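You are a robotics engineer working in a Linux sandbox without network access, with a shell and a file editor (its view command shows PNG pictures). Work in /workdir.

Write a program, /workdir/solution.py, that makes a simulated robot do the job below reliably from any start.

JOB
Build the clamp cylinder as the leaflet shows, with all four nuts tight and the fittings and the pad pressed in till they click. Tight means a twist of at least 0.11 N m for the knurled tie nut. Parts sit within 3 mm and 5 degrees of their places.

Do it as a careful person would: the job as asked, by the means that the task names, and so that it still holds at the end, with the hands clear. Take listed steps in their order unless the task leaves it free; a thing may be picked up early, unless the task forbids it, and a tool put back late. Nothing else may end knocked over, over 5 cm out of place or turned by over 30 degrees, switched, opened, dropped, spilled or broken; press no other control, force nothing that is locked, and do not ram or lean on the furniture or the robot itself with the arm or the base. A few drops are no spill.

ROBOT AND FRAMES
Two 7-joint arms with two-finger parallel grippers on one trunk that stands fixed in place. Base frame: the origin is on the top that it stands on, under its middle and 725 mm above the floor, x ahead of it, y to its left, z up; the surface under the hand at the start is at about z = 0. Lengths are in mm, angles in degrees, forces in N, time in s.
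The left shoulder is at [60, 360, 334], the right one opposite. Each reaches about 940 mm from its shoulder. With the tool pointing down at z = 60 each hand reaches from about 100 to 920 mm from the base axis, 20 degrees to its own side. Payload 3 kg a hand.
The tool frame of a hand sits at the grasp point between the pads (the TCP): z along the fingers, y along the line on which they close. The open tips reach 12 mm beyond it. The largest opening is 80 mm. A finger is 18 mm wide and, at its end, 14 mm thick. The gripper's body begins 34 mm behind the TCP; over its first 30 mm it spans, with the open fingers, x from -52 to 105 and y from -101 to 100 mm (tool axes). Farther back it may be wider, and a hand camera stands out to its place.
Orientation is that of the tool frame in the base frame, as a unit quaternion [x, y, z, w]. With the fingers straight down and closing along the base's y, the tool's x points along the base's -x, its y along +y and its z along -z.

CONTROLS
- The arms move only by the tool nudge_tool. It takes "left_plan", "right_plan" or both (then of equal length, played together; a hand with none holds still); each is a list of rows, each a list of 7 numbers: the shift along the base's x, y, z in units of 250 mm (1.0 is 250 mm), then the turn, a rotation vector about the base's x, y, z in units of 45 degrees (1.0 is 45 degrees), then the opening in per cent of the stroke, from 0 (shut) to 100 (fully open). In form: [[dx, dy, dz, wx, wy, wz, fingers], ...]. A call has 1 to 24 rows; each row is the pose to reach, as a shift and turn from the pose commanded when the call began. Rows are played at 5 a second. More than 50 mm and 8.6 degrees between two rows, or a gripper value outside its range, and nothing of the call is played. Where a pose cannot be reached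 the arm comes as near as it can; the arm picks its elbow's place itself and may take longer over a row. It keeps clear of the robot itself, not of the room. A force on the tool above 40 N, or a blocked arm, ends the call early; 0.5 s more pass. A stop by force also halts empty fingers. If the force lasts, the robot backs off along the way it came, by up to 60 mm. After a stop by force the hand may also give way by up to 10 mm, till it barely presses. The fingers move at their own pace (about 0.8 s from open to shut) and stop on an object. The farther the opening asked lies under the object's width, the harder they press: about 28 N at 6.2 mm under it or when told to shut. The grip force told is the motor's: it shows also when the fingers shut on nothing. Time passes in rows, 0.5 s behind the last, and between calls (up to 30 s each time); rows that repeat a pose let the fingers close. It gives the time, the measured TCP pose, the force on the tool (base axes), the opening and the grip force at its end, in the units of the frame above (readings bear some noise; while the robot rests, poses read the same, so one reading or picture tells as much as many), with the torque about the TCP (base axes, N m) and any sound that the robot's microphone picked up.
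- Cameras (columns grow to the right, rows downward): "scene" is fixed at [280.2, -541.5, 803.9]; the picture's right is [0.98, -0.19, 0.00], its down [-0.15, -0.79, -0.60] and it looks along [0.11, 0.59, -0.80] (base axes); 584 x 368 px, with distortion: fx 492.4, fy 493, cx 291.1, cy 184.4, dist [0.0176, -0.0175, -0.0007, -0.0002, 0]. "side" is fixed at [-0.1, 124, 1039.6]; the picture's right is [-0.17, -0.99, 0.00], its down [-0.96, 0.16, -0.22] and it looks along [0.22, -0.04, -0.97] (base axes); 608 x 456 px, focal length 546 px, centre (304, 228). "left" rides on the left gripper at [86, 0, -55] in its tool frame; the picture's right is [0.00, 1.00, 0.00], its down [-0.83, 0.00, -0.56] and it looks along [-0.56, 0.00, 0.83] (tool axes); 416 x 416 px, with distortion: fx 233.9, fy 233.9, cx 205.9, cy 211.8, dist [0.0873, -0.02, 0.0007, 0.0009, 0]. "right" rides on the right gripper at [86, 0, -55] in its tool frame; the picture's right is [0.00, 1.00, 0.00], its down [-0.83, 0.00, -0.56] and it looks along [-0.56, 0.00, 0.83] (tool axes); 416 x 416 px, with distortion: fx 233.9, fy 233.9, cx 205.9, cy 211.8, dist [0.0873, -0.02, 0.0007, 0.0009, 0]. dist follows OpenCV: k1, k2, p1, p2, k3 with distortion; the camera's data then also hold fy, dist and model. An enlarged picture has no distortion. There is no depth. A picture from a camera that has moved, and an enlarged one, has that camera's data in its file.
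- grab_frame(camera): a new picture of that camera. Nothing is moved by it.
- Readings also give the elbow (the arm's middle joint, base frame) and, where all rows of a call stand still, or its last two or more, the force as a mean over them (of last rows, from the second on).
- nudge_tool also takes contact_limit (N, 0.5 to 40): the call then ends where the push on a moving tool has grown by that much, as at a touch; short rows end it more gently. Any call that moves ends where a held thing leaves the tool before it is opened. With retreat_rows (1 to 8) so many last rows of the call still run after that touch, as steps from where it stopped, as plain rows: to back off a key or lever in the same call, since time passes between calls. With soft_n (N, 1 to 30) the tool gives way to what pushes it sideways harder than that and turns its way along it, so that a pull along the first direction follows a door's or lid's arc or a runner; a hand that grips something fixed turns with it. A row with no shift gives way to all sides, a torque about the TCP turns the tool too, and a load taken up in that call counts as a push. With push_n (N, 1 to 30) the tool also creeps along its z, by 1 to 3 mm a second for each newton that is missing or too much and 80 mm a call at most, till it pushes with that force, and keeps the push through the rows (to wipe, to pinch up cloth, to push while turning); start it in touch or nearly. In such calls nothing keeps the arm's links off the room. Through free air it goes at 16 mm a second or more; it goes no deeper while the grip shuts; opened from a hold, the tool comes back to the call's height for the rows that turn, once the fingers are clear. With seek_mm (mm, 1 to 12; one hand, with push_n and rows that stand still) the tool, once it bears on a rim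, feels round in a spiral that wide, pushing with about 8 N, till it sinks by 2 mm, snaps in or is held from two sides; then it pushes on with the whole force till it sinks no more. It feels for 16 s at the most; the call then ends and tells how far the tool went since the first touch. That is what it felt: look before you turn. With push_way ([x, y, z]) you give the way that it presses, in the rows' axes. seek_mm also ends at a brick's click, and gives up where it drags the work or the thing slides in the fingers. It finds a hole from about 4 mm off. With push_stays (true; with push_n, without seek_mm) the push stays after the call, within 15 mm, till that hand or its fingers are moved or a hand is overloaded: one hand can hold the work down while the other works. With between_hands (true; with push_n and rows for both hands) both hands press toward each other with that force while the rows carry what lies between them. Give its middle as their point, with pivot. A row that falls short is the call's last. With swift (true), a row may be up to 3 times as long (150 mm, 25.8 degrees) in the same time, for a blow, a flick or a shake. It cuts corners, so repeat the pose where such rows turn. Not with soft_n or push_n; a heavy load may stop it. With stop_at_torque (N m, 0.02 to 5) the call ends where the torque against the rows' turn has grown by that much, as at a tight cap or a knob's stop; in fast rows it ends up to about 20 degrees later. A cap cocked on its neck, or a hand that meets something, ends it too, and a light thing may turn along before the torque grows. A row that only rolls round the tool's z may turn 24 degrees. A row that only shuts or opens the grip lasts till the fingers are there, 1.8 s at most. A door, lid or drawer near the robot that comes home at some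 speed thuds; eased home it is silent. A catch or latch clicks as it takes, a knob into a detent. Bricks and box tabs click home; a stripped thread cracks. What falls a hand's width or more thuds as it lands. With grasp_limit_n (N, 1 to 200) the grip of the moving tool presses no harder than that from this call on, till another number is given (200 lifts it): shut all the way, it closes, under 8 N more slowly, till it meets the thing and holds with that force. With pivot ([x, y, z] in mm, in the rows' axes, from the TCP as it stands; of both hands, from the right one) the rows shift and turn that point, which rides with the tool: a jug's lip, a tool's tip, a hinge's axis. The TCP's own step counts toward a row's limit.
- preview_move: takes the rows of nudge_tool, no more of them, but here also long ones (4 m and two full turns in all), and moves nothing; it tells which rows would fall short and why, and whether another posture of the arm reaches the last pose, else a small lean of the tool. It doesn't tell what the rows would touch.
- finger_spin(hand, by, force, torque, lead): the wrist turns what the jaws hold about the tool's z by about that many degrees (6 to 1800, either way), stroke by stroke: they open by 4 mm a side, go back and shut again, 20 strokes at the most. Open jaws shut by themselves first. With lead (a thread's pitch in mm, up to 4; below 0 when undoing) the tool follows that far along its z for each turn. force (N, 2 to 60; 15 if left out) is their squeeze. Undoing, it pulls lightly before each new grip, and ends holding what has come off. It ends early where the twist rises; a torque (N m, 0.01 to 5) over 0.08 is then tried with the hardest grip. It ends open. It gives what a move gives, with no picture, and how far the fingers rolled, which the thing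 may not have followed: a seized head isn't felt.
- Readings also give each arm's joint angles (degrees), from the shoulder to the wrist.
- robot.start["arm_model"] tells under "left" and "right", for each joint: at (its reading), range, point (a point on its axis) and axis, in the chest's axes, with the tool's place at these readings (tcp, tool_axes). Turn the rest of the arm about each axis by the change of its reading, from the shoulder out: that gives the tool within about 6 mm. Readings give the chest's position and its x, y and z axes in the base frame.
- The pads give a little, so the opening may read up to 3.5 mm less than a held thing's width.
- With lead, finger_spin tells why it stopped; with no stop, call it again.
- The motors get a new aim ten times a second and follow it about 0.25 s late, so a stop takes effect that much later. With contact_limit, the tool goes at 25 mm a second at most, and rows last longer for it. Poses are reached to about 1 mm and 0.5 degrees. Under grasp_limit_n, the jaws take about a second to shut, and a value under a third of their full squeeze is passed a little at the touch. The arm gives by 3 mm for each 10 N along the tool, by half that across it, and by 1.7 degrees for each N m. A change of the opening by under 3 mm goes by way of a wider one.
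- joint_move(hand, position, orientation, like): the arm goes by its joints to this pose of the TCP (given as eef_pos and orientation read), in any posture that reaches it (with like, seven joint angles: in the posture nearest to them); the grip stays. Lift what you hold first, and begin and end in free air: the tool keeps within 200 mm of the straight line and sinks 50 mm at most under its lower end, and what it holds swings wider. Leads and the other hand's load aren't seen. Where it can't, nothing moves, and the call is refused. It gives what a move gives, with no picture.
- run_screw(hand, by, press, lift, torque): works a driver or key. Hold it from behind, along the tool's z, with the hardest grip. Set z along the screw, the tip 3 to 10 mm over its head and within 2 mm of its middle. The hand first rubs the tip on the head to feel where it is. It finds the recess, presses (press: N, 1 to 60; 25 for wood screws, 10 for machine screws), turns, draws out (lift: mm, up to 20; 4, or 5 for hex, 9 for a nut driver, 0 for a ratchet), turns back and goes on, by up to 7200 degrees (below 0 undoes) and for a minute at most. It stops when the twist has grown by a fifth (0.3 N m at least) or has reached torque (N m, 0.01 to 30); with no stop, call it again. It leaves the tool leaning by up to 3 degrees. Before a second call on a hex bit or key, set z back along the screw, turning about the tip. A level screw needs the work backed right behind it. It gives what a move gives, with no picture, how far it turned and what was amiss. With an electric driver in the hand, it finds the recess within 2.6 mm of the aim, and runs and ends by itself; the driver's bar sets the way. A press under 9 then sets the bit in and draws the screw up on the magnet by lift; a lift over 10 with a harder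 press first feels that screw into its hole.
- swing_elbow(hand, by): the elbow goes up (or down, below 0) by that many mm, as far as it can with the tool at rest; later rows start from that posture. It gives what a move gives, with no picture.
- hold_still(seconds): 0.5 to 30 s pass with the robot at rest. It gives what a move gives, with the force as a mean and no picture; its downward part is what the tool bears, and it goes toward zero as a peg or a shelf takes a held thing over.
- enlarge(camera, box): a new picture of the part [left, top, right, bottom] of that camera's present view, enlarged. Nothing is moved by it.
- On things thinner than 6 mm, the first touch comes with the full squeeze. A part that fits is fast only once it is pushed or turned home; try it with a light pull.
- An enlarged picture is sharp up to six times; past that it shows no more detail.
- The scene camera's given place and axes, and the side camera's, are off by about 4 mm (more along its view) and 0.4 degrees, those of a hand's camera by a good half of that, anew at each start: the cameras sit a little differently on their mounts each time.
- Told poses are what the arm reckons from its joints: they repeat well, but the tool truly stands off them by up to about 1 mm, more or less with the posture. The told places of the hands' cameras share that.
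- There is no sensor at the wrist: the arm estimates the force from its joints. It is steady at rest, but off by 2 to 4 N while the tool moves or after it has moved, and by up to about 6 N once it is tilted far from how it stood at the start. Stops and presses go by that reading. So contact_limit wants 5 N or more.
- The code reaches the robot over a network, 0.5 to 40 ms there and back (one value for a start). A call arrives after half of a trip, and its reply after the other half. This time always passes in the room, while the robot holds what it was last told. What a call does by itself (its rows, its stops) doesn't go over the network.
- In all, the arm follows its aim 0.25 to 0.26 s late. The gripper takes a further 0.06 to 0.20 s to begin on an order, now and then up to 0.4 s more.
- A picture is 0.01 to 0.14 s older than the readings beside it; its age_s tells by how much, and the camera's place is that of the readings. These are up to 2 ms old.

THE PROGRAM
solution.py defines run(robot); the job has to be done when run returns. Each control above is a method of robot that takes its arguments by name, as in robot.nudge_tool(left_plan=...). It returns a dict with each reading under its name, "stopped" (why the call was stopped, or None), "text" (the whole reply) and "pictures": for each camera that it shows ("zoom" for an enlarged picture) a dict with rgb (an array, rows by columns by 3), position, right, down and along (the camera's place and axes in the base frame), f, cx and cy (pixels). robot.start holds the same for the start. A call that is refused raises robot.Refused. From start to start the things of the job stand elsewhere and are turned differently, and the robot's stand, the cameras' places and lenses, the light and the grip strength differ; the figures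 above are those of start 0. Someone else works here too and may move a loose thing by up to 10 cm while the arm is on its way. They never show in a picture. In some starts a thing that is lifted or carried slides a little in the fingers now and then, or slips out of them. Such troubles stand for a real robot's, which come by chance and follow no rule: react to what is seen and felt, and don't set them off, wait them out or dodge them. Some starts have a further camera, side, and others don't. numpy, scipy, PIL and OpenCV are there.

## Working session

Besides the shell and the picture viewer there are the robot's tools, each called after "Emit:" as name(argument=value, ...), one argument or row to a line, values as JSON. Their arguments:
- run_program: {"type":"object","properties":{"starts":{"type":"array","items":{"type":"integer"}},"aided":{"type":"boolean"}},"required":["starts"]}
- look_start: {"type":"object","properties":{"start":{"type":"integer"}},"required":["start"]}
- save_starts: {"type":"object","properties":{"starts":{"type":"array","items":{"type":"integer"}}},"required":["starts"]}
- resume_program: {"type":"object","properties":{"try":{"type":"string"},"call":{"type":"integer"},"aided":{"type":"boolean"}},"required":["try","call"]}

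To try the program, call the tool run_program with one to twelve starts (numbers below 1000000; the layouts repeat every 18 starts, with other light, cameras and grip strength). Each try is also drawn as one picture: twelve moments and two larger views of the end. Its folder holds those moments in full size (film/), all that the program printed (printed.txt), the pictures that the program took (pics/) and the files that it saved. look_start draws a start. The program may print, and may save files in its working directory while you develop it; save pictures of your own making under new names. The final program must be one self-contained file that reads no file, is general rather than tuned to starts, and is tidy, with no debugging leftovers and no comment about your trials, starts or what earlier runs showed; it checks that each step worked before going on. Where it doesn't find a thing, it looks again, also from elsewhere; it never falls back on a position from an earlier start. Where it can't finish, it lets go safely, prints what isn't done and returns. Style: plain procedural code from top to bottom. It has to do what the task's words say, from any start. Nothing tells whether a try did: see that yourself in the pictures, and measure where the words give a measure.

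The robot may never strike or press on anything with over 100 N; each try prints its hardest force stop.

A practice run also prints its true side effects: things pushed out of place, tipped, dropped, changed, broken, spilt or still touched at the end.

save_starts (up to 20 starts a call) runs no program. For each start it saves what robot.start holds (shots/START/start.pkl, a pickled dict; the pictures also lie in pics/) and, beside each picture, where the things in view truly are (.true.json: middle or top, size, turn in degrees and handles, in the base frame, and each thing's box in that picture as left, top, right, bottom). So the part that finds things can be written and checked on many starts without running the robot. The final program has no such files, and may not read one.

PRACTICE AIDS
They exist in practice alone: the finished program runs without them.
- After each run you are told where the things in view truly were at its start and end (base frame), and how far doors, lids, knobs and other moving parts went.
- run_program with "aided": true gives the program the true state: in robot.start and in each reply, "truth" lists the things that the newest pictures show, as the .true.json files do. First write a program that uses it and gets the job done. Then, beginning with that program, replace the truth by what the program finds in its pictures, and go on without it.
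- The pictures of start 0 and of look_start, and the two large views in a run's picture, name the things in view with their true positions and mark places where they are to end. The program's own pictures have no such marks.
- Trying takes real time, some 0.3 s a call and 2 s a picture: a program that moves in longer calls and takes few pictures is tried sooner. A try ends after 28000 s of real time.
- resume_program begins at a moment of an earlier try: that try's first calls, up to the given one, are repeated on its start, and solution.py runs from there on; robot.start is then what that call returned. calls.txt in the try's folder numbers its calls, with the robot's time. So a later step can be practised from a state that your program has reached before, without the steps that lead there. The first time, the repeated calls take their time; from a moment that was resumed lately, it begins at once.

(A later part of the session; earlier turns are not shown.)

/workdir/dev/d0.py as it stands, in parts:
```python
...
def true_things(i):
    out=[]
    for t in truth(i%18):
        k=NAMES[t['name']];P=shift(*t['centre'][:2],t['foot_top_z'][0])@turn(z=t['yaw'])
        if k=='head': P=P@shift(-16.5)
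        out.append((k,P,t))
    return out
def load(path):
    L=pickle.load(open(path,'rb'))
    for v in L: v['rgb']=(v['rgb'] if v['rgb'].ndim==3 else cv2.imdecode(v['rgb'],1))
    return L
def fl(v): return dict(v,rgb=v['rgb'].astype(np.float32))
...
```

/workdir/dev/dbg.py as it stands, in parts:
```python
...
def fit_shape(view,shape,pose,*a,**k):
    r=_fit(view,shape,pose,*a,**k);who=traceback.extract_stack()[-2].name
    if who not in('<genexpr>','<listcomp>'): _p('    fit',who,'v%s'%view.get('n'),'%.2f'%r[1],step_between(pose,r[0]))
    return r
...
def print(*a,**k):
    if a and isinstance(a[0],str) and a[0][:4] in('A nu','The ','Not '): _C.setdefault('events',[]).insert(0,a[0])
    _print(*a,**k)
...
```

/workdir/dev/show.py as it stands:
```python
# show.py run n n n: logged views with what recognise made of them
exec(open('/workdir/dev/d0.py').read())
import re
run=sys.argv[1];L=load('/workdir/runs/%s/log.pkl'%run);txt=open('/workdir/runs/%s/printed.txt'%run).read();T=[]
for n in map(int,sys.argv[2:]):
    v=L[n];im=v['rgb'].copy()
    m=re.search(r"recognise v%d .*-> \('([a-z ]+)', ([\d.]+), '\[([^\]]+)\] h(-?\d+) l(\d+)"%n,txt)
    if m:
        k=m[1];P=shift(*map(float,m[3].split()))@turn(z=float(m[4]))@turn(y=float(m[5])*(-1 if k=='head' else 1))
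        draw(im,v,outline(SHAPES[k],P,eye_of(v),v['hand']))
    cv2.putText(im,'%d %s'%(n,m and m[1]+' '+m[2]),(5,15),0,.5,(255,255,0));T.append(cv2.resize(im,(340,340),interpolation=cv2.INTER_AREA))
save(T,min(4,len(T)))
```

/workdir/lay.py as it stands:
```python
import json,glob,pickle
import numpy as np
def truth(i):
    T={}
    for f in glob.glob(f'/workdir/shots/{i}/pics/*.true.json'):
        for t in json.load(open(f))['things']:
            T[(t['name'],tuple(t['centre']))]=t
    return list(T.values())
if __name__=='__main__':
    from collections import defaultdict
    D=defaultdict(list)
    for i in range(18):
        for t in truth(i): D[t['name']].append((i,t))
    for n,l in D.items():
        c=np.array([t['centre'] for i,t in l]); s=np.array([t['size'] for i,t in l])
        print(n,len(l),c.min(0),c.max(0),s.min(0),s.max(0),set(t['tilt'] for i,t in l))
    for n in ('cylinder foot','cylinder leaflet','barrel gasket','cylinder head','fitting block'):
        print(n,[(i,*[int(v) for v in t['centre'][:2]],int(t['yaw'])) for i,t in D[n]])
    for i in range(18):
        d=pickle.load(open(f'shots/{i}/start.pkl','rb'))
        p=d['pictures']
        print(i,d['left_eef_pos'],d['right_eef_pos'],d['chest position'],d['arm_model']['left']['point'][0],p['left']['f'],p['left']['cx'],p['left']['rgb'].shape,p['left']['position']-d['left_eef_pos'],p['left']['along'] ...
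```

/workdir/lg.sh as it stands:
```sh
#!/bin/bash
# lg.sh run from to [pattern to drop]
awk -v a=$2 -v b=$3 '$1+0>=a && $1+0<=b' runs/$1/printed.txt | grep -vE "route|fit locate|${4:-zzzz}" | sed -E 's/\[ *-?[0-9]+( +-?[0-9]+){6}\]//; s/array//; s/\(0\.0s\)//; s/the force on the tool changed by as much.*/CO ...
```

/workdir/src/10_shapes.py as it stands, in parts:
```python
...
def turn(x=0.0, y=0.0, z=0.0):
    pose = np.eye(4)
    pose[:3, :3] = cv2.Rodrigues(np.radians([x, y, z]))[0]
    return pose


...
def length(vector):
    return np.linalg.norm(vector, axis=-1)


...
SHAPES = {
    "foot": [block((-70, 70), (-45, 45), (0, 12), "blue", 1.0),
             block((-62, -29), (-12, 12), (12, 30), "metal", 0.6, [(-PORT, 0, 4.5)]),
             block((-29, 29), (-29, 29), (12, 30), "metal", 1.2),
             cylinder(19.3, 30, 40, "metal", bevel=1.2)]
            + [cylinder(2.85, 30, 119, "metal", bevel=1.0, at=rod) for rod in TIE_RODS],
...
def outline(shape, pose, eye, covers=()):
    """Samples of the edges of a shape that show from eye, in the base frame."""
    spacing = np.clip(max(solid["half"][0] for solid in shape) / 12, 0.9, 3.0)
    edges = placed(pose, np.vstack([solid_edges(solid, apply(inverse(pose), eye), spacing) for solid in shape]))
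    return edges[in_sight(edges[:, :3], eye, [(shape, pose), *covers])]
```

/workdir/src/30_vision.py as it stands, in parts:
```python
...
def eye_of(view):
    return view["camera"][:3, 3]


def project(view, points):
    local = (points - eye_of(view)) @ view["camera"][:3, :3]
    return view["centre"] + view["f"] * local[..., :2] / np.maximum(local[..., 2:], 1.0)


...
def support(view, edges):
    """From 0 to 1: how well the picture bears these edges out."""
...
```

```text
truly, at the start (base frame, mm): cylinder foot middle [151.0, -84.0, 60.0], turned 10.0 degrees; barrel gasket middle [363.0, 211.0, 14.0], turned -107.0 degrees; cylinder barrel middle [509.0, 77.0, 30.0], turned -27.0 degrees; piston middle [279.0, 156.0, 50.0], turned -27.0 degrees; buffer ring middle [179.0, 236.0, 5.0], turned 52.0 degrees; cylinder head middle [320.0, -96.0, 10.0], turned -6.0 degrees; rod bush middle [479.0, -220.0, 11.0], turned -54.0 degrees; knurled tie nut middle [441.0, 138.0, 7.0], turned 16.0 degrees; knurled tie nut middle [227.0, -192.0, 7.0], turned 169.0 degrees; knurled tie nut middle [497.0, -7.0, 7.0], turned 151.0 degrees; knurled tie nut middle [533.0, -156.0, 7.0], turned -41.0 degrees; red air fitting middle [223.0, 31.0, 16.0], turned 29.0 degrees; blue air fitting middle [396.0, 59.0, 16.0], turned -17.0 degrees; pressure pad middle [262.0, 336.0, 9.0], turned -139.0 degrees; cylinder leaflet middle [579.0, 350.0, 133.0], turned -88.0 degrees; fitting block middle [445.0, -100.0, 10.0], turned -90.0 degrees
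truly, at the end (base frame, mm): cylinder foot middle [199.0, -82.0, 60.0], turned 84.0 degrees; barrel gasket middle [199.0, -82.0, 32.0], turned -103.0 degrees; cylinder barrel middle [198.0, -82.0, 64.0], turned -153.0 degrees; piston middle [199.0, -82.0, 90.0], turned 11.0 degrees; buffer ring middle [199.0, -82.0, 61.0], turned 138.0 degrees; cylinder head middle [200.0, -66.0, 100.0], turned 83.0 degrees; rod bush middle [199.0, -81.0, 109.0], turned -149.0 degrees; knurled tie nut middle [222.0, -63.0, 117.0], turned -35.0 degrees; knurled tie nut middle [217.0, -105.0, 117.0], turned -148.0 degrees; knurled tie nut middle [180.0, -58.0, 117.0], turned 6.0 degrees; knurled tie nut middle [176.0, -100.0, 117.0], turned -14.0 degrees; red air fitting middle [193.0, -131.0, 36.0], turned -75.0 degrees; blue air fitting middle [204.0, -33.0, 115.0], turned -62.0 degrees; pressure pad middle [199.0, -82.0, 139.0], turned -96.0 degrees; cylinder leaflet middle [579.0, 350.0, 133.0], turned -88.0 degrees
 w 24.5 38.8 [ 62 -16   0 163   0  45  -1]  
 868.3     fit locate_foot v237 0.63 [-0.2 -0.8 -0.6  0.   0.  -0.3]
 868.3   fit_in_views ('[198.8 -81.2  -0.7] h84 l0', array([ 0.1,  0.5, -0. ,  0. ,  0. ,  0.2])) (0.6s)
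 868.3   fit_in_views ('[198.8 -80.8  39.3] h84 l0', array([0. , 0.4, 0. , 0. , 0. , 0. ])) (0.1s)
 870.1    #539 r nudge 1  [199.3, -80.0, 161.4] F [0.2, -0.8, 0.2] w 24.5 39.3 [ 62 -16   0 163   0  44   0]  
 870.1   line_up [198.8 -80.8 129.3] h64 l0 (13.6s)
 871.4    #540 r nudge 6 {'contact_limit': 6} [199.5, -80.4, 156.5] F [-1.0, -1.8, -0.7] w 24.5 38.8 [ 62 -15   0 163   0  43   0]  row 4 (right hand): the force on the tool changed by as much as was asked; the commanded pose now l
 872.5    #541 r nudge 3 {'push_n': 9} [199.0, -80.7, 151.9] F [0.0, -1.5, -0.6] w 24.5 39.3 [ 62 -14   0 163   0  42   0]  
 873.9    #542 r nudge 3 {'contact_limit': 6} [199.1, -80.8, 147.6] F [-0.2, -1.2, 0.3] w 24.5 39.1 [ 62 -13   0 163   0  41   0] snap row 3 (right hand): the force on the tool changed by as much as was asked; the commanded pose now l
 873.9   lower want 0.0 got 0.7 off [-0.1 -0.7] (7.9s)
 874.8    #543 r nudge 1  [199.1, -80.8, 147.6] F [-0.6, -0.5, -0.4] w 37.5 0.0 [ 62 -13   0 163   0  41   0]  
 875.9    #544 r nudge 3  [198.8, -80.9, 192.6] F [-0.6, -2.2, -1.4] w 37.5 0.1 [ 62 -21   1 162   0  51  -1]  
 875.9     fit locate_foot v238 0.63 [ 0.1 -0.8 -0.2  0.   0.  -0.3]
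 875.9   fit_in_views ('[198.9 -81.9  -1.2] h84 l0', array([ 0. ,  0.1, -0.3,  0. ,  0. ,  0. ])) (0.1s)
 875.9     fit shows_on_foot v239 0.41 [-0.3  0.   0.4  0.   0.   0. ]
 875.9   is_seated True (3.1s)
 875.9   route 20 (0.1s)
 881.3    #547 r nudge 20  [429.2, -631.3, 300.4] F [-1.1, -1.3, -1.5] w 37.5 0.0 [ 10 -18 -44 137 -14  56  -9]  





























































































































































































































































































































































































































































































































































































































































































































END t=881 real=2022 built=13 []

start 139: the program ran to its end; ended at 884 s after 538 calls; force stops 0; side effects: none; picture: runs/041_start139/film.png
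truly, at the start (base frame, mm): cylinder foot middle [270.0, -78.0, 60.0], turned 166.0 degrees; barrel gasket middle [143.0, 50.0, 14.0], turned -81.0 degrees; cylinder barrel middle [430.0, -60.0, 30.0], turned 90.0 degrees; piston middle [197.0, 208.0, 50.0], turned -160.0 degrees; buffer ring middle [280.0, 85.0, 5.0], turned 8.0 degrees; cylinder head middle [573.0, -223.0, 10.0], turned -81.0 degrees; rod bush middle [341.0, -274.0, 11.0], turned -24.0 degrees; knurled tie nut middle [393.0, -127.0, 7.0], turned 95.0 degrees; knurled tie nut middle [438.0, -127.0, 7.0], turned 123.0 degrees; knurled tie nut middle [275.0, -193.0, 7.0], turned 180.0 degrees; knurled tie nut middle [391.0, -197.0, 7.0], turned 8.0 degrees; red air fitting middle [365.0, -411.0, 16.0], turned 124.0 degrees; blue air fitting middle [447.0, -3.0, 16.0], turned 3.0 degrees; pressure pad middle [285.0, 207.0, 9.0], turned 108.0 degrees; cylinder leaflet middle [629.0, 150.0, 133.0], turned -90.0 degrees; fitting block middle [445.0, -250.0, 10.0], turned -90.0 degrees
truly, at the end (base frame, mm): cylinder foot middle [271.0, -79.0, 60.0], turned 165.0 degrees; barrel gasket middle [271.0, -78.0, 32.0], turned -78.0 degrees; cylinder barrel middle [271.0, -79.0, 64.0], turned 53.0 degrees; piston middle [271.0, -79.0, 90.0], turned -105.0 degrees; buffer ring middle [271.0, -79.0, 61.0], turned 25.0 degrees; cylinder head middle [255.0, -75.0, 100.0], turned 165.0 degrees; rod bush middle [271.0, -79.0, 109.0], turned -111.0 degrees; knurled tie nut middle [296.0, -64.0, 117.0], turned 101.0 degrees; knurled tie nut middle [285.0, -104.0, 117.0], turned 115.0 degrees; knurled tie nut middle [245.0, -93.0, 117.0], turned -147.0 degrees; knurled tie nut middle [256.0, -53.0, 117.0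], turned -75.0 degrees; red air fitting middle [319.0, -91.0, 36.0], turned 48.0 degrees; blue air fitting middle [223.0, -66.0, 115.0], turned -42.0 degrees; pressure pad middle [271.0, -79.0, 139.0], turned 45.0 degrees
 24.8 35.8 [ 61 -14  -9 164  -4  30  70]  
 872.2     fit locate_foot v227 0.61 [-0.3  0.2  0.6  0.   0.   0. ]
 872.2   fit_in_views ('[271.5 -78.7  -1.9] h165 l0', array([ 0.1, -0.1, -0.1,  0. ,  0. , -0. ])) (0.3s)
 872.2   fit_in_views ('[271.2 -78.9  38.1] h165 l0', array([-0.3, -0.1,  0. ,  0. ,  0. ,  0. ])) (0.0s)
 874.1    #530 r nudge 1  [271.5, -78.6, 159.8] F [0.5, 1.1, 0.8] w 24.8 35.9 [ 61 -14  -9 164  -4  30  70]  
 874.1   line_up [271.2 -78.9 128.1] h-15 l0 (13.5s)
 875.4    #531 r nudge 6 {'contact_limit': 6} [270.7, -79.2, 153.9] F [-0.7, -1.7, 0.2] w 24.8 36.1 [ 61 -13  -9 164  -4  29  70]  row 4 (right hand): the force on the tool changed by as much as was asked; the commanded pose now l
 876.5    #532 r nudge 3 {'push_n': 9} [270.8, -79.1, 147.9] F [-1.6, -1.1, 1.4] w 24.8 36.5 [ 61 -11  -9 164  -3  27  70]  
 877.7    #533 r nudge 2 {'contact_limit': 6} [270.9, -79.1, 146.1] F [-1.6, 0.1, 1.3] w 24.8 35.9 [ 61 -11  -9 164  -3  27  70] snap row 2 (right hand): the force on the tool changed by as much as was asked; the commanded pose now l
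 877.7   lower want 0.0 got 1.5 off [-0.  -0.4] (8.0s)
 878.6    #534 r nudge 1  [270.9, -79.1, 146.1] F [-1.5, 0.0, 0.4] w 37.7 0.0 [ 61 -11  -9 164  -3  27  70]  
 879.8    #535 r nudge 3  [270.7, -79.7, 191.2] F [-1.3, -1.4, 0.8] w 37.7 0.1 [ 60 -20  -8 163  -4  37  70]  
 879.8     fit locate_foot v228 0.63 [-0.5  0.3 -0.   0.   0.  -0. ]
 879.8   fit_in_views ('[271.3 -78.5  -2.1] h165 l0', array([ 0.2, -0. , -0.2,  0. ,  0. , -0. ])) (0.2s)
 879.8     fit shows_on_foot v229 0.35 [-0.3 -0.5  0.5  0.   0.  -0. ]
 879.8   is_seated True (3.2s)
 879.8   route 14 (0.1s)
 884.1    #538 r nudge 14  [429.0, -630.9, 300.0] F [-1.7, 0.1, 0.8] w 37.7 0.1 [ 30 -29 -62 136 -28  61   0]  





























































































































































































































































































































































































































































































































































































































































































































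END t=884 real=2176 built=13 []

start 141: the program ran to its end; ended at 1021 s after 613 calls; force stops 0; side effects: none; picture: runs/041_start141/film.png
truly, at the start (base frame, mm): cylinder foot middle [270.0, -10.0, 60.0], turned -113.0 degrees; barrel gasket middle [215.0, 140.0, 14.0], turned -89.0 degrees; cylinder barrel middle [335.0, 229.0, 30.0], turned -81.0 degrees; piston middle [445.0, 158.0, 50.0], turned -65.0 degrees; buffer ring middle [364.0, 350.0, 5.0], turned 50.0 degrees; cylinder head middle [123.0, -96.0, 10.0], turned -111.0 degrees; rod bush middle [511.0, -117.0, 11.0], turned -4.0 degrees; knurled tie nut middle [313.0, -130.0, 7.0], turned 83.0 degrees; knurled tie nut middle [455.0, 74.0, 7.0], turned -175.0 degrees; knurled tie nut middle [377.0, -147.0, 7.0], turned 158.0 degrees; knurled tie nut middle [627.0, -101.0, 7.0], turned 48.0 degrees; red air fitting middle [207.0, -180.0, 16.0], turned -104.0 degrees; blue air fitting middle [389.0, 0.0, 16.0], turned -91.0 degrees; pressure pad middle [297.0, 115.0, 9.0], turned 42.0 degrees; cylinder leaflet middle [629.0, 250.0, 133.0], turned -90.0 degrees; fitting block middle [445.0, -150.0, 10.0], turned -90.0 degrees
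truly, at the end (base frame, mm): cylinder foot middle [267.0, -4.0, 60.0], turned -116.0 degrees; barrel gasket middle [267.0, -3.0, 32.0], turned -116.0 degrees; cylinder barrel middle [268.0, -4.0, 64.0], turned -138.0 degrees; piston middle [268.0, -4.0, 90.0], turned -107.0 degrees; buffer ring middle [267.0, -4.0, 61.0], turned 130.0 degrees; cylinder head middle [260.0, -18.0, 100.0], turned -116.0 degrees; rod bush middle [268.0, -4.0, 109.0], turned -166.0 degrees; knurled tie nut middle [239.0, -14.0, 117.0], turned 107.0 degrees; knurled tie nut middle [277.0, -32.0, 117.0], turned 107.0 degrees; knurled tie nut middle [295.0, 6.0, 117.0], turned 159.0 degrees; knurled tie nut middle [257.0, 24.0, 117.0], turned -21.0 degrees; red air fitting middle [289.0, 41.0, 36.0], turned -29.0 degrees; blue air fitting middle [246.0, -48.0, 115.0], turned -73.0 degrees; pressure pad middle [268.0, -4.0, 139.0], turned 27.0 degrees
  0. , -0. ])) (0.0s)
 999.9    #603 r nudge 1  [266.0, -3.8, 160.9] F [0.5, -1.2, 0.1] w 25.2 22.1 [  49   -4   11  153    1   31 -145]  
 999.9   line_up [265.8  -4.  128.6] h-156 l0 (12.8s)
1001.1    #604 r nudge 6 {'contact_limit': 6} [266.4, -3.2, 156.7] F [-0.1, -0.4, 0.9] w 25.2 21.9 [  49   -3   11  153    1   30 -145]  row 3 (right hand): the force on the tool changed by as much as was asked; the commanded pose now l
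1002.2    #605 r nudge 3 {'push_n': 9} [266.5, -3.3, 156.4] F [-1.2, -0.8, 9.6] w 25.2 21.4 [  49   -4   11  153    1   30 -144]  
1009.1    #606 r nudge 3 {'push_n': 9, 'seek_mm': 3} [269.9, -3.6, 146.4] F [-0.4, -0.4, 0.3] w 25.2 21.4 [  48   -2   10  153    2   28 -146] snap row 3 (right hand): it sank and bears again, or is held from two sides; the commanded pose is now t
1009.1   lower want 0.0 got 0.6 off [3.7 0.3] (27.6s)
1010.0    #607 r nudge 1  [269.9, -3.7, 146.3] F [1.3, -0.1, 0.4] w 38.2 0.1 [  48   -2   10  153    2   28 -146]  
1011.1    #608 r nudge 3  [269.9, -4.1, 191.9] F [1.2, -0.1, 0.6] w 38.2 0.2 [  48   -9   10  152    3   36 -147]  
1011.1     fit locate_foot v262 0.66 [0.  0.2 0.  0.  0.  0. ]
1011.1   fit_in_views ('[266.5  -3.2  -1.4] h-116 l0', array([-0.1, -0. , -0.1,  0. ,  0. , -0. ])) (0.1s)
1011.1     fit shows_on_foot v263 0.62 [1.3 0.2 0.5 0.  0.  0. ]
1011.1   is_seated True (3.1s)
1011.1   route 28 (0.1s)
1017.4    #611 r nudge 24  [488.1, -508.7, 281.0] F [0.0, 0.8, -0.7] w 38.2 0.0 [ -3 -12 -15 140  -3  52 -40]  
1019.2    #612 r nudge 6  [429.5, -631.5, 300.2] F [1.4, -0.1, -0.1] w 38.2 0.0 [-14 -13 -21 137  -5  55 -16]  
1021.4    #613 r joint 0  [429.7, -631.1, 300.4] F [1.0, -0.4, 2.2] w 38.2 0.1 [ 36 -35 -67 135 -35  65   6]  





























































































































































































































































































































































































































































































































































































































































































































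END t=1021 real=2305 built=13 ['234 head: the part lies the other way round']

start 142: the program ran to its end; ended at 929 s after 563 calls; force stops 0; side effects: none; picture: runs/041_start142/film.png
truly, at the start (base frame, mm): cylinder foot middle [617.0, 10.0, 60.0], turned 76.0 degrees; barrel gasket middle [208.0, 285.0, 14.0], turned -84.0 degrees; cylinder barrel middle [367.0, 145.0, 30.0], turned 71.0 degrees; piston middle [375.0, 351.0, 50.0], turned 131.0 degrees; buffer ring middle [430.0, 77.0, 5.0], turned 165.0 degrees; cylinder head middle [342.0, -178.0, 10.0], turned -175.0 degrees; rod bush middle [278.0, -24.0, 11.0], turned 77.0 degrees; knurled tie nut middle [202.0, -6.0, 7.0], turned -139.0 degrees; knurled tie nut middle [497.0, -12.0, 7.0], turned 17.0 degrees; knurled tie nut middle [248.0, -112.0, 7.0], turned -102.0 degrees; knurled tie nut middle [336.0, -57.0, 7.0], turned -152.0 degrees; red air fitting middle [227.0, 88.0, 16.0], turned -148.0 degrees; blue air fitting middle [458.0, 244.0, 16.0], turned 103.0 degrees; pressure pad middle [333.0, 213.0, 9.0], turned 171.0 degrees; cylinder leaflet middle [603.0, 358.0, 133.0], turned -93.0 degrees; fitting block middle [445.0, -50.0, 10.0], turned -90.0 degrees
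truly, at the end (base frame, mm): cylinder foot middle [618.0, 9.0, 60.0], turned 75.0 degrees; barrel gasket middle [619.0, 9.0, 32.0], turned 92.0 degrees; cylinder barrel middle [618.0, 9.0, 64.0], turned 55.0 degrees; piston middle [618.0, 10.0, 90.0], turned 66.0 degrees; buffer ring middle [618.0, 9.0, 61.0], turned 84.0 degrees; cylinder head middle [622.0, 25.0, 100.0], turned 75.0 degrees; rod bush middle [618.0, 9.0, 109.0], turned -19.0 degrees; knurled tie nut middle [593.0, -6.0, 117.0], turned -59.0 degrees; knurled tie nut middle [633.0, -17.0, 117.0], turned -42.0 degrees; knurled tie nut middle [604.0, 35.0, 117.0], turned -82.0 degrees; knurled tie nut middle [644.0, 24.0, 117.0], turned -180.0 degrees; red air fitting middle [605.0, -39.0, 36.0], turned 153.0 degrees; blue air fitting middle [631.0, 57.0, 115.0], turned 148.0 degrees; pressure pad middle [618.0, 10.0, 139.0], turned 116.0 degrees; cylinder leaflet middle [603.0, 358.0, 133.0], turned -93.0 degrees
])) (0.1s)
 913.6     fit check_grip v239 0.56 [-1.1 -0.   0.6 -0.  -2.3 -0. ]
 916.7    #554 r nudge 4  [617.7, 9.0, 163.1] F [-0.1, -0.8, 1.1] w 25.1 35.2 [ 47  32 -15  99  11  49  -7]  
 916.7     fit locate_foot v240 0.58 [-0.3 -0.   0.5  0.   0.   0. ]
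 916.7   fit_in_views ('[617.9   9.6  -0.3] h75 l0', array([ 0.2, -0. , -0.2,  0. ,  0. , -0. ])) (0.3s)
 916.7   fit_in_views ('[617.8   9.5  39.7] h75 l0', array([-0.1, -0.1,  0. ,  0. ,  0. ,  0. ])) (0.0s)
 918.5    #556 r nudge 1  [617.8, 9.1, 160.8] F [0.2, -0.2, 0.5] w 25.1 34.8 [ 47  33 -15  99  11  49  -8]  
 918.5   line_up [617.8   9.5 129.7] h35 l0 (15.3s)
 920.1    #557 r nudge 6 {'contact_limit': 6} [618.3, 9.9, 154.6] F [-0.4, -1.1, 0.4] w 25.1 35.2 [ 47  33 -15  99  11  48  -8]  row 5 (right hand): the force on the tool changed by as much as was asked; the commanded pose now l
 921.2    #558 r nudge 3 {'push_n': 9} [618.3, 9.4, 146.2] F [-0.9, -3.2, 3.5] w 25.1 35.3 [ 47  34 -15  99  11  48  -8] snap 
 921.2   lower want 0.0 got 0.4 off [ 0.5 -0.2] (7.6s)
 922.2    #559 r nudge 1  [617.8, 9.8, 145.8] F [0.6, -0.5, -0.1] w 38.1 0.0 [ 47  34 -15  99  11  47  -8]  
 923.3    #560 r nudge 3  [617.8, 9.6, 190.9] F [-0.3, -0.6, -0.3] w 38.1 0.1 [ 47  30 -15  98   9  52  -7]  
 923.3     fit locate_foot v241 0.62 [-0.  -0.1 -0.2  0.   0.  -0.1]
 923.3   fit_in_views ('[617.9   9.5  -0.6] h75 l0', array([ 0.1, -0. , -0.1,  0. ,  0. ,  0. ])) (0.1s)
 923.3     fit shows_on_foot v242 0.52 [-0.6 -0.   0.3  0.   0.  -0. ]
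 923.3   is_seated True (2.9s)
 923.3   route 17 (0.1s)
 928.9    #563 r nudge 17  [430.3, -630.8, 299.6] F [-0.3, -1.3, 0.9] w 38.1 0.1 [ 15 -20 -49 137 -17  57  -7]  





























































































































































































































































































































































































































































































































































































































































































































END t=929 real=2215 built=13 ['268 nut: the hand was stopped on its way', '279 nut: the part is no longer where it was seen']

start 143: the program ran to its end; ended at 1027 s after 609 calls; force stops 0; side effects: none; picture: runs/041_start143/film.png
truly, at the start (base frame, mm): cylinder foot middle [377.0, 229.0, 60.0], turned -67.0 degrees; barrel gasket middle [360.0, 484.0, 14.0], turned -55.0 degrees; cylinder barrel middle [259.0, 320.0, 30.0], turned 89.0 degrees; piston middle [255.0, 190.0, 50.0], turned -57.0 degrees; buffer ring middle [58.0, 517.0, 5.0], turned -22.0 degrees; cylinder head middle [541.0, -89.0, 10.0], turned -71.0 degrees; rod bush middle [94.0, -20.0, 11.0], turned -83.0 degrees; knurled tie nut middle [271.0, 24.0, 7.0], turned -22.0 degrees; knurled tie nut middle [549.0, 209.0, 7.0], turned 104.0 degrees; knurled tie nut middle [129.0, 214.0, 7.0], turned -128.0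 degrees; knurled tie nut middle [517.0, 111.0, 7.0], turned -38.0 degrees; red air fitting middle [565.0, 129.0, 16.0], turned -177.0 degrees; blue air fitting middle [486.0, 312.0, 16.0], turned -159.0 degrees; pressure pad middle [449.0, 503.0, 9.0], turned 19.0 degrees; cylinder leaflet middle [621.0, 501.0, 133.0], turned -91.0 degrees; fitting block middle [445.0, 50.0, 10.0], turned -90.0 degrees
truly, at the end (base frame, mm): cylinder foot middle [376.0, 225.0, 60.0], turned -67.0 degrees; barrel gasket middle [375.0, 225.0, 32.0], turned -63.0 degrees; cylinder barrel middle [377.0, 225.0, 64.0], turned 92.0 degrees; piston middle [376.0, 225.0, 90.0], turned -78.0 degrees; buffer ring middle [377.0, 225.0, 61.0], turned -85.0 degrees; cylinder head middle [383.0, 211.0, 100.0], turned -67.0 degrees; rod bush middle [376.0, 225.0, 109.0], turned 56.0 degrees; knurled tie nut middle [404.0, 214.0, 117.0], turned -34.0 degrees; knurled tie nut middle [365.0, 198.0, 117.0], turned 70.0 degrees; knurled tie nut middle [387.0, 253.0, 117.0], turned 65.0 degrees; knurled tie nut middle [348.0, 236.0, 117.0], turned -64.0 degrees; red air fitting middle [356.0, 271.0, 36.0], turned 5.0 degrees; blue air fitting middle [396.0, 180.0, 115.0], turned 144.0 degrees; pressure pad middle [376.0, 225.0, 139.0], turned -28.0 degrees; cylinder leaflet middle [621.0, 501.0, 133.0], turned -91.0 degrees; gasket rest middle [360.0, 484.0, 6.0], turned -55.0 degrees
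7 l0', array([-0., -0., -0.,  0.,  0.,  0.])) (0.1s)
1013.8     fit check_grip v254 0.59 [-0.  -0.   0.1  0.   0.6 -0. ]
1016.0    #600 l nudge 4  [377.9, 225.0, 164.3] F [-1.0, -0.4, -1.7] w 25.2 25.1 [ 22 -10   0 157  -1  45  -2]  
1016.0     fit locate_foot v255 0.61 [-0.5  0.2  0.4  0.   0.  -0.2]
1016.0   fit_in_views ('[375.8 225.2  -0.4] h-67 l0', array([ 0.3, -0.1, -0.2,  0. ,  0. ,  0.2])) (0.3s)
1016.0   fit_in_views ('[375.4 225.1  39.6] h-67 l0', array([-0.4, -0.1,  0. ,  0. ,  0. ,  0. ])) (0.0s)
1017.8    #602 l nudge 1  [375.9, 224.8, 162.8] F [-2.2, -1.4, -1.8] w 25.2 25.0 [ 23 -10   0 157  -1  45  -2]  
1017.8   line_up [375.4 225.1 129.6] h-27 l0 (13.9s)
1019.6    #603 l nudge 6 {'contact_limit': 6} [376.5, 224.3, 147.4] F [-1.8, -1.7, 0.8] w 25.2 24.7 [ 22  -8   0 158  -1  42  -2] snap 
1019.6   lower want 0.0 got -0.2 off [-0.  -0.2] (3.7s)
1020.5    #604 l nudge 1  [376.4, 224.3, 146.2] F [-1.8, -1.9, -0.7] w 38.1 0.1 [ 22  -8   0 158   0  41  -1]  
1021.6    #605 l nudge 3  [377.0, 223.9, 192.2] F [-0.7, -0.8, -1.9] w 38.1 0.1 [ 22 -15   0 156   0  50  -2]  
1021.6     fit locate_foot v256 0.61 [ 0.3  0.1 -0.4  0.   0.   0. ]
1021.6   fit_in_views ('[376.  225.4  -0.7] h-67 l0', array([-0.1,  0. ,  0.1,  0. ,  0. ,  0. ])) (0.1s)
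1021.6     fit shows_on_foot v257 0.44 [-0.5  0.4  0.3  0.   0.  -0. ]
1021.6   is_seated True (3.0s)
1021.6   route 11 (0.0s)
1025.4    #608 l nudge 11  [428.9, 632.1, 300.0] F [-1.8, -0.1, -1.0] w 38.1 0.0 [ -4 -15 -30 137  -8  55 -14]  
1027.3    #609 l joint 0  [429.1, 631.3, 300.7] F [-2.0, -0.1, -2.0] w 38.1 0.2 [ 36 -35 -66 135 -36  65   6]  





























































































































































































































































































































































































































































































































































































































































































































END t=1027 real=2409 built=13 ["76 gasket: something is in the hand's way", '220 head: the part lies the other way round', '457 nut: the part is no longer where it was seen']
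```

```bash
cd /workdir && sed -i 's/^    print("\\n"\*700)/    print(" "*1500)/' dev/dbg.py; ./lg.sh 041_start134 148 161 "recognise.*None" | head -20; echo; ./lg.sh 041_start135 60 125 "recognise.*None|nudge" | head -40;  for d in runs/041*; do echo -n "$d "; grep -E "stop_at_torque|go_to_nut \(" $d/printed.txt | sed -E 's/.* w [0-9.]+ ([0-9]+)\..*torque grew.*/X \1/; s/.*stop_at.* w [0-9.]+ ([0-9]+)\..*/. \1/' | awk '/go_to_nut/{printf " %s:",substr($3,3,1);next} {printf "%s",$1;g=$2} END{print " grip",g}'; done; for d in runs/040* runs/041*; do echo -n "${d: -3} "; awk '/=====/{k=substr($4,1,3)} /fit shows_on_foot/{if(k!="nut")printf "%s:%s ",k,$5}' $d/printed.txt; echo; done
```

```text
 148.8 #115 r nudge 8 [432.9, 230.3, 202.4] F [-0.3, 1.4, -1.7] w 26.9 9.4 
 148.8 fit_in_views ('[434.1 230.4 -1.3] h-89 l0', ([ 0.2, 0. , -0.2, 0. , 0. , 0.1])) 
 148.8 fit check_grip v68 0.60 [-0.4 0. 0.3 0. -0.1 -0. ]
 150.3 #118 r nudge 4 [434.2, 231.0, 161.2] F [-1.2, 0.4, 1.4] w 26.9 9.4 
 150.3 fit_in_views ('[433.8 230.3 -1. ] h-89 l0', ([ 0.3, 0.1, -0.3, 0. , 0. , 0.1])) (0.2s)
 150.3 fit_in_views ('[433.5 230.9 39. ] h-89 l0', ([-0.3, 0.7, 0. , 0. , 0. , 0. ])) 
 151.3 #120 r nudge 1 [433.1, 230.3, 156.9] F [-0.1, 1.0, 0.3] w 26.9 9.1 
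 151.3 line_up [433.5 230.9 55. ] h1 l0 (11.3s)
 155.3 #121 r nudge 17 {'cl': 6} [433.6, 231.3, 107.5] F [-0.5, 1.4, -0.9] w 26.9 9.7 
 155.3 lower want 39.0 got 39.0 off [0.3 0.3] (7.5s)
 156.7 #122 r nudge 1 [433.6, 231.3, 107.5] F [-0.2, 2.1, -0.6] w 39.8 0.1 
 158.2 #123 r nudge 5 [433.5, 231.2, 170.2] F [-1.1, 0.3, -1.0] w 39.8 0.0 
 158.2 fit_in_views ('[433.9 230.5 -1.2] h-89 l0', ([ 0., 0., -0., 0., 0., -0.])) 
 158.2 fit shows_on_foot v71 0.41 [ 0.9 0.9 0.1 0. 0. -0. ]
 158.2 look_over [433.9 230.5 54.8]
 159.8 #126 r nudge 3 [420.0, 230.6, 190.9] F [-1.4, -0.5, -1.6] w 39.8 0.2 
 159.8 fit_in_views ('[433.9 230.3 -1.1] h-89 l0', ([ 0.4, 0.1, -0.4, 0. , 0. , 0.2])) 
 159.8 fit shows_on_foot v73 0.39 [ 0.5 0.9 -0. 0. 0. 0. ]
 159.8 !! NOT SEEN SEATED
 159.8 is_seated None (6.3s)

 60.4 #37 l joint 0 [429.0, 630.8, 300.5] F [0.1, -0.5, -1.3] w 79.9 0.0 
 62.0 find_leaflet (np.float32(0.16), '[391.1 162.3 0. ] h-30 l56') (2.0s)
 62.0 recognise v32 ['piston', 'buffer ring', 'bush'] [0] -> ('bush', 0.76, '[577.8 38.8 0. ] h-0 l0') (1.0s)
 62.0 place_foot ========== foot call 41 real 260
 62.0 is_workable (True, '[320.1 7.8 0. ] h64 l0') (18.9s)
 62.0 add_part ========== gasket call 41 real 279
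 62.0 plan_transfer ('right', 22, 'tilt 0', '[251.9 221. 12. ] h0 l0') (9.4s)
 74.8 fit find_rest v36 0.37 [0.2 0.2 0. 0. 0. 0.3]
 74.8 fit close_in v37 0.50 [-1.8 -0.7 0. 0. 0. 0. ]
 74.8 fit_in_views ('[250.1 220.3 12. ] h30 l0', ([0., 0., 0., 0., 0., 0.])) 
 78.5 fit close_in v38 0.34 [-0.4 -0.1 0. 0. 0. -0. ]
 78.5 fit_in_views ('[249.9 220.2 12. ] h30 l0', ([0.1, 0. , 0. , 0. , 0. , 0. ])) (0.1s)
 78.5 forget gasket 
 78.5 fit find_rest v40 0.33 [0.4 0.7 0. 0. 0. 0.3]
 78.5 recognise v40 ['gasket', 'red fitting'] [12] -> ('gasket', 0.42, '[249.7 220.2 12. ] h-0 l0') (1.7s)
 78.5 !! Setback in close_in: the part is no longer where it was seen
 83.2 add_part ========== gasket call 52 real 336
 83.2 plan_transfer ('right', 21, 'tilt 0', '[249.7 220.2 12. ] h-0 l0') (2.2s)
 83.2 fit find_rest v44 0.42 [0.1 0. 0. 0. 0. 0.3]
 83.2 fit close_in v45 0.55 [ 0.6 -0.1 0. 0. 0. -0. ]
 83.2 fit_in_views ('[250.3 220.2 12. ] h30 l0', ([ 0., 0., 0., 0., 0., -0.])) (0.1s)
 89.1 fit close_in v46 0.34 [-0.7 -0.1 0. 0. 0. 0. ]
 89.1 fit_in_views ('[249.7 220. 12. ] h30 l0', ([ 0.1, -0.1, 0. , 0. , 0. , 0. ])) 
 89.1 forget gasket 
 89.1 fit find_rest v48 0.34 [0.6 0.2 0. 0. 0. 0.4]
 89.1 !! Setback in close_in: the part is no longer where it was seen
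 100.9 add_part ========== gasket call 65 real 400
 100.9 look_over [249.7 220. 12. ]
 103.7 #67 r joint 0 [237.9, 213.4, 190.8] F [-0.1, -0.1, -0.8] w 61.0 0.0 
 103.7 find_leaflet (0.0, False) (0.3s)
 103.7 fit find_rest v54 0.56 [0.5 0.2 0. 0. 0. 0.3]
 103.7 recognise v54 ['gasket'] [12] -> ('gasket', 0.72, '[249.8 220.3 12. ] h-7 l0') (0.1s)
 103.7 plan_transfer ('right', 22, 'tilt 0', '[249.8 220.3 12. ] h-7 l0') (2.3s)
 108.0 fit find_rest v56 0.38 [-0.1 -0.1 0. 0. 0. 0.4]
 108.0 fit close_in v57 0.52 [ 0.2 -0.2 0. 0. 0. -0. ]
 108.0 fit_in_views ('[250. 220.1 12. ] h33 l0', ([ 0., -0., 0., 0., 0., 0.])) 
 110.5 fit close_in v58 0.34 [-0.3 -0.2 0. 0. 0. -0. ]
 110.5 fit_in_views ('[249.8 219.9 12. ] h33 l0', ([0.1, 0.1, 0. , 0. , 0. , 0. ])) 
 110.5 forget gasket 
 110.5 fit find_rest v60 0.31 [0.4 0. 0. 0. 0. 0.3]
runs/041_start133  l:X...XXX l:XXXX l:X..XXX l:X..XXX grip 23
runs/041_start134  r:X...XX...XX l:XXXX r:.XX.XX l:X..XXX grip 24
runs/041_start135  l:XXXX r:XXXX r:XXX.X r:X...XXX grip 33
runs/041_start136  r:X.XXX r:XXXX r:XXXX r:XXXX grip 41
runs/041_start137  r:..X..X...X.X...XXX r:.XXX.X l:X.XX.X r:XXX.X grip 21
runs/041_start138  l:XXXX l:XXXX l:XXXX l:XXXX grip 38
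runs/041_start139  l:X.XX.X l:XXXX l:.XXXX l:.XXXX grip 35
runs/041_start141  l:X.XXX l:X.X.X...X.X..X.....XXXX r:XXX.X r:XXX.X grip 21
runs/041_start142  l:XXXX l:XX.XX l:XXXX r:X.X..XX grip 34
runs/041_start143  r:XXXX r:.XXX.X r:XX.X.......XXX.X r:.XXXX grip 24
126 gas:0.87 bar:0.72 pis:0.56 buf:0.60 hea:0.71 bus:0.73 red:0.81 blu:0.64 pad:0.49 
127 gas:0.68 bar:0.63 pis:0.48 buf:0.57 hea:0.71 bus:0.86 red:0.81 blu:0.70 pad:0.43 
128 gas:0.69 bar:0.72 pis:0.54 buf:0.74 hea:0.73 bus:0.59 red:0.86 blu:0.68 pad:0.51 
129 gas:0.75 bar:0.71 pis:0.56 buf:0.45 hea:0.67 bus:0.60 red:0.81 blu:0.63 pad:0.59 
130 gas:0.71 bar:0.61 pis:0.49 buf:0.75 hea:0.73 bus:0.63 red:0.89 blu:0.60 pad:0.37 
131 gas:0.46 bar:0.58 pis:0.48 buf:0.53 hea:0.61 bus:0.65 red:0.67 blu:0.72 pad:0.55 
132 gas:0.76 bar:0.66 pis:0.58 buf:0.51 hea:0.92 bus:0.65 red:0.75 blu:0.68 pad:0.49 
140 gas:0.79 bar:0.67 pis:0.56 buf:0.54 hea:0.65 bus:0.57 red:0.67 blu:0.76 pad:0.34 
133 gas:0.80 bar:0.71 pis:0.45 buf:0.55 hea:0.64 bus:0.51 red:0.84 blu:0.57 pad:0.36 
134 gas:0.73 bar:0.66 pis:0.52 buf:0.41 buf:0.39 hea:0.74 bus:0.60 red:0.74 blu:0.68 pad:0.49 
135 gas:0.75 bar:0.66 pis:0.50 buf:0.47 hea:0.82 bus:0.88 red:0.83 blu:0.75 pad:0.44 
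136 gas:0.79 bar:0.70 pis:0.54 buf:0.39 buf:0.51 hea:0.76 bus:0.62 red:0.73 blu:0.71 pad:0.52 
137 gas:0.76 bar:0.67 pis:0.54 buf:0.59 hea:0.67 bus:0.82 red:0.82 blu:0.59 pad:0.50 
138 gas:0.76 bar:0.71 pis:0.45 buf:0.52 hea:0.71 bus:0.73 red:0.79 blu:0.72 pad:0.41 
139 gas:0.75 bar:0.67 pis:0.46 buf:0.49 hea:0.77 bus:0.63 red:0.82 blu:0.59 pad:0.35 
141 gas:0.78 bar:0.69 pis:0.51 buf:0.48 hea:0.65 bus:0.58 red:0.74 blu:0.73 pad:0.62 
142 gas:0.74 bar:0.69 pis:0.56 buf:0.43 hea:0.70 bus:0.55 red:0.79 blu:0.59 pad:0.52 
143 gas:0.69 bar:0.62 pis:0.45 buf:0.63 hea:0.52 bus:0.88 red:0.78 blu:0.72 pad:0.44 
```

```bash
cd /workdir && cat > dev/t21.py <<'EOF'
exec(open('/workdir/dev/d0.py').read())
import re
for d in sorted(glob.glob('/workdir/runs/040*')+glob.glob('/workdir/runs/041*')):
    st=int(d.split('start')[1]);L=load(d+'/log.pkl');txt=open(d+'/printed.txt').read()
    TT={k:P for k,P,t in true_things(st)};o=[]
    for v in L:
        if 'check_heading' in v['by']:
            w=fl(v)
            k=min(('head','foot'),key=lambda k:length(project(w,TT[k][:3,3])-np.array(w['rgb'].shape[:2])/2))
            if k=='foot' and v['built']: continue
            sh=SHAPES[k];P,b=fit_shape(w,sh,TT[k],8,covers=w['hand'])
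            s=[support(w,outline(sh[1:2],Q,eye_of(w),[(sh,Q),*w['hand']])) for Q in [P@turn(z=a) for a in range(0,360,90 if k=='head' else 180)]]
            o.append('%s%s v%d %.2f/%.2f'%(k[0],'C' if 'close_in' in v['by'] else '',v['n'],s[0],max(s[1:])))
    print(st,*o,sep='  ')
EOF
python3 dev/t21.py
```

```text
126  f v6 0.80/0.12  h v24 0.85/0.14  hC v287 0.60/0.12
127  f v6 0.90/0.11  h v28 0.74/0.08  hC v71 0.83/0.13
128  f v6 0.83/0.13  h v26 0.81/0.11  hC v72 0.90/0.12
129  f v6 0.82/0.19  h v15 0.00/0.13  hC v145 0.79/0.15  hC v150 0.83/0.13
130  f v6 0.57/0.16  h v25 0.88/0.13  fC v34 0.85/0.14  f v38 0.01/0.05  hC v79 0.79/0.16
131  f v6 0.82/0.17  h v26 0.49/0.11  hC v94 0.85/0.16  hC v97 0.48/0.10
132  f v6 0.75/0.14  h v25 0.70/0.11  hC v78 0.91/0.15
140  f v6 0.92/0.18  h v15 0.85/0.12  fC v28 0.85/0.15  f v32 0.00/0.05  hC v86 0.85/0.19
133  f v6 0.75/0.10  h v57 0.81/0.14  fC v70 0.84/0.26  h v74 0.00/0.00  hC v119 0.87/0.12
134  f v6 0.91/0.13  h v12 0.00/0.11  hC v107 0.84/0.12  hC v113 0.78/0.11
135  f v6 0.91/0.12  h v27 0.80/0.13  hC v130 0.87/0.12
136  f v6 0.79/0.10  h v28 0.85/0.13  hC v78 0.77/0.12
137  f v6 0.80/0.08  h v30 0.88/0.12  hC v74 0.86/0.13
138  f v6 0.10/0.05  h v14 0.52/0.12  fC v35 0.79/0.19  f v39 0.00/0.13  hC v81 0.77/0.20
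139  f v6 0.41/0.11  h v26 0.65/0.13  hC v76 0.82/0.16
141  f v6 0.88/0.04  h v21 0.00/0.13  hC v105 0.71/0.13  hC v108 0.69/0.14
142  h v28 0.88/0.17  f v34 0.84/0.09  hC v74 0.70/0.08
143  f v6 0.74/0.10  h v14 0.00/0.16  hC v82 0.45/0.10  hC v90 0.73/0.18
```

```bash
cd /workdir && for d in runs/041*; do echo -n "$d "; grep -E "centre_on_nut gap|go_to_nut \(|stop_at_torque" $d/printed.txt | awk '/go_to_nut/{printf "\n  %s %s:",substr($3,3,1),$4;next} /gap/{printf " %.1f",$4} /stop_at/{printf "%s",(/torque grew/?"X":".")}' | sed 's/np.float64//'; echo; done; python3 dev/show.py 041_start135 37 38 46 58; cp /tmp/m.png /tmp/a.png; python3 dev/show.py 041_start134 70 71 72 73; python3 -c "
import cv2,numpy as np;cv2.imwrite('/tmp/m.png',np.vstack([cv2.imread('/tmp/a.png'),cv2.imread('/tmp/m.png')]))"
```

```text
runs/041_start133 
  l (46.0),: 5.9 5.1 4.8 4.4 3.8 3.5 2.7 2.5 1.5 2.0 1.1 0.8 -0.1 0.1 -0.3 0.2 -0.7X...XXX
  l (46.0),: 6.0 5.1 4.6 4.7 3.8 3.4 3.2 2.1 1.6 1.0 0.8 0.7 0.1 0.3 -0.1 0.2 0.4XXXX
  l (46.0),: 5.8 5.2 4.5 4.3 3.6 3.5 3.0 2.8 1.8 1.8 1.4 0.5 0.1 -0.1 -0.7 -0.2 -0.3 -0.2X..XXX
  l (46.0),: 5.9 5.1 4.9 4.1 3.6 3.1 2.8 2.1 2.0 1.1 0.9 0.1 0.0 0.3 0.0 -0.0X..XXX
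runs/041_start134 
  r (46.0),: 5.6 5.1 5.1 4.6 4.2 3.4 3.2 2.3 2.4 1.5 1.2 0.5 0.4 -0.2 0.5 0.2 0.1X...XX...XX
  l (46.0),: 5.7 5.7 4.6 4.5 3.7 3.5 2.9 2.6 2.2 1.7 0.9 0.6 -0.1 0.1 0.1 -0.4XXXX
  r (46.0),: 5.5 4.5 4.6 3.6 3.7 2.6 2.2 1.6 1.3 0.8 0.4 -0.8 -0.2 -0.8 -0.3.XX.XX
  l (46.0),: 5.8 5.2 5.5 4.3 4.1 3.6 3.4 2.6 2.3 1.8 1.3 0.4 0.1 0.1 0.0 0.1X..XXX
runs/041_start135 
  l (46.0),: 5.0 4.5 4.0 2.9 3.0 2.9 2.0 1.8 1.1 0.5 0.4 -0.5 -1.4 -1.4 -0.8 -0.8XXXX
  r (46.0),: 5.6 4.8 4.8 3.7 3.6 2.4 2.5 1.8 1.4 0.6 0.8 -0.0 0.1 -0.9 -0.1 -1.0 -0.6XXXX
  r (46.0),: 5.2 4.9 4.7 3.8 3.9 2.9 2.7 2.0 1.8 0.9 0.8 -0.0 -0.0 -0.5 -0.4 -0.8 -0.4 -0.4XXX.X
  r (46.0),: 6.0 5.1 4.5 3.8 3.5 2.8 1.9 1.9 1.3 1.0 0.7 -0.1 -0.2 -0.3 -0.7 -0.5 -0.4 -0.6X...XXX
runs/041_start136 
  r (46.0),: 5.7 4.2 3.9 3.4 3.0 2.2 1.9 1.0 0.9 -0.0 -0.6 -1.1 -1.0 -1.3 -1.3X.XXX
  r (46.0),: 5.7 5.3 4.7 4.5 4.0 3.0 2.8 2.5 2.0 1.2 0.7 0.6 -0.1 -0.0 -0.1 -0.4 0.3XXXX
  r (46.0),: 5.8 4.8 4.7 3.5 3.4 2.5 2.5 2.3 1.9 1.4 1.2 -0.3 -0.3 -0.9 -0.7 -0.9 -0.7XXXX
  r (46.0),: 6.4 5.2 4.9 3.4 4.1 3.2 3.2 2.5 2.3 1.0 1.3 0.1 0.1 -0.6 0.1 -0.6 -0.1XXXX
runs/041_start137 
  r (46.0),: 5.9 4.9 4.6 4.2 4.0 3.1 3.3 2.2 1.8 1.2 0.7 -0.1 -0.1 -0.7 0.0 -0.1..X..X...X.X...XXX
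  r (46.0),: 6.4 5.5 5.1 4.3 4.7 3.6 3.3 2.2 2.4 1.7 1.6 0.7 1.0 0.3 0.5 0.3 0.8.XXX.X
  l (46.0),: 6.0 4.9 4.8 4.4 4.0 3.3 3.2 2.1 2.1 1.3 1.0 0.9 0.0 -0.3 0.2 -0.6 -0.7X.XX.X
  r (46.0),: 5.7 5.3 5.5 4.3 4.0 3.4 3.2 2.6 2.0 1.4 1.3 0.6 0.3 -0.2 0.1 0.1 -0.2XXX.X
runs/041_start138 
  l (46.0),: 5.6 4.4 4.1 3.5 3.6 2.7 1.8 1.5 0.9 0.6 -0.1 -0.8 -1.0 -0.8 -1.4 -1.3XXXX
  l (40.25),: 5.7 5.5 5.0 4.3 3.9 3.7 3.4 2.6 2.4 1.7 1.5 0.5 0.6 -0.1 0.2 -0.3 -0.1 0.2XXXX
  l (46.0),: 5.0 5.4 3.7 3.7 3.5 2.5 0.8 1.3 0.4 0.2 0.1 -1.1 -0.3 -1.0 -0.4XXXX
  l (46.0),: 5.7 6.2 5.2 4.2 3.9 4.1 3.2 3.0 2.1 1.7 1.1 0.6 0.1 0.8 0.2 0.4XXXX
runs/041_start139 
  l (46.0),: 6.6 5.8 5.4 5.0 4.2 3.8 3.6 2.9 2.4 2.2 1.4 0.4 0.4 0.5 0.2 0.5X.XX.X
  l (46.0),: 5.9 5.4 5.5 4.4 4.1 3.4 3.4 2.4 1.7 1.2 0.5 0.4 0.2 0.3 0.1XXXX
  l (46.0),: 5.9 6.3 5.1 4.7 4.4 3.7 3.7 2.8 2.3 2.1 1.2 1.1 0.4 0.7 0.3 0.4.XXXX
  l (46.0),: 5.7 5.5 5.2 4.2 3.9 3.6 2.5 2.7 1.8 1.5 1.0 0.6 0.1 0.5 0.2 0.2.XXXX
runs/041_start141 
  l (46.0),: 5.7 5.2 4.6 4.1 3.6 3.4 3.2 2.0 1.6 0.8 0.5 0.2 -0.7 -0.6 -0.2 -0.5X.XXX
  l (46.0),: 5.8 5.0 4.4 3.8 3.9 2.9 2.8 2.2 1.4 1.0 0.5 0.1 -0.2 -0.1 -0.6 -0.2 -0.4X.X.X...X.X..X.....XXXX
  r (46.0),: 5.6 4.9 4.6 3.7 3.6 3.0 2.5 1.8 1.8 0.8 0.7 -0.6 0.2 -0.7 -0.2 -0.5XXX.X
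  r (46.0),: 6.1 5.5 4.6 4.6 3.7 3.4 2.8 2.6 1.7 2.0 1.2 0.8 0.1 -0.1 -0.2 0.3 0.0XXX.X
runs/041_start142 
  l (46.0),: 5.8 5.2 4.9 4.4 3.9 3.2 2.7 2.4 1.8 1.6 0.6 0.5 -0.1 0.1 -0.2 0.0 -0.2XXXX
  l (46.0),: 6.0 5.8 4.8 4.2 3.7 3.1 2.5 2.3 1.5 0.9 0.6 0.3 -0.3 0.2 -0.4 -0.6XX.XX
  l (23.0),: 5.7 5.6 5.5 4.8 4.0 4.5 3.5 3.4 2.9 2.6 1.8 1.5 1.1 0.3 -0.3 -0.3 -0.3 -0.0 -0.2XXXX
  r (46.0),: 5.6 4.4 4.8 3.4 3.4 2.4 2.5 1.4 1.5 0.6 0.4 -0.5 -0.6 -0.8 -0.3 -0.7X.X..XX
runs/041_start143 
  r (46.0),: 5.3 4.5 4.4 3.7 3.5 3.0 2.9 1.9 1.5 1.2 1.0 0.1 -0.1 -0.5 -0.3 -0.4 -0.1XXXX
  r (46.0),: 5.7 5.5 5.1 4.6 4.3 3.6 3.2 2.5 2.5 1.6 1.7 0.6 0.5 0.1 0.1 0.1 -0.0.XXX.X
  r (46.0),: 5.3 4.2 4.2 3.5 3.4 2.4 2.7 2.0 1.5 0.7 0.4 0.4 -0.2 -0.8 -0.7 -1.0 -0.4 -0.6XX.X.......XXX.X
  r (46.0),: 6.2 6.0 5.7 5.0 4.8 3.7 4.0 2.8 2.8 1.8 1.9 0.7 0.7 0.3 1.0 1.1.XXXX
```

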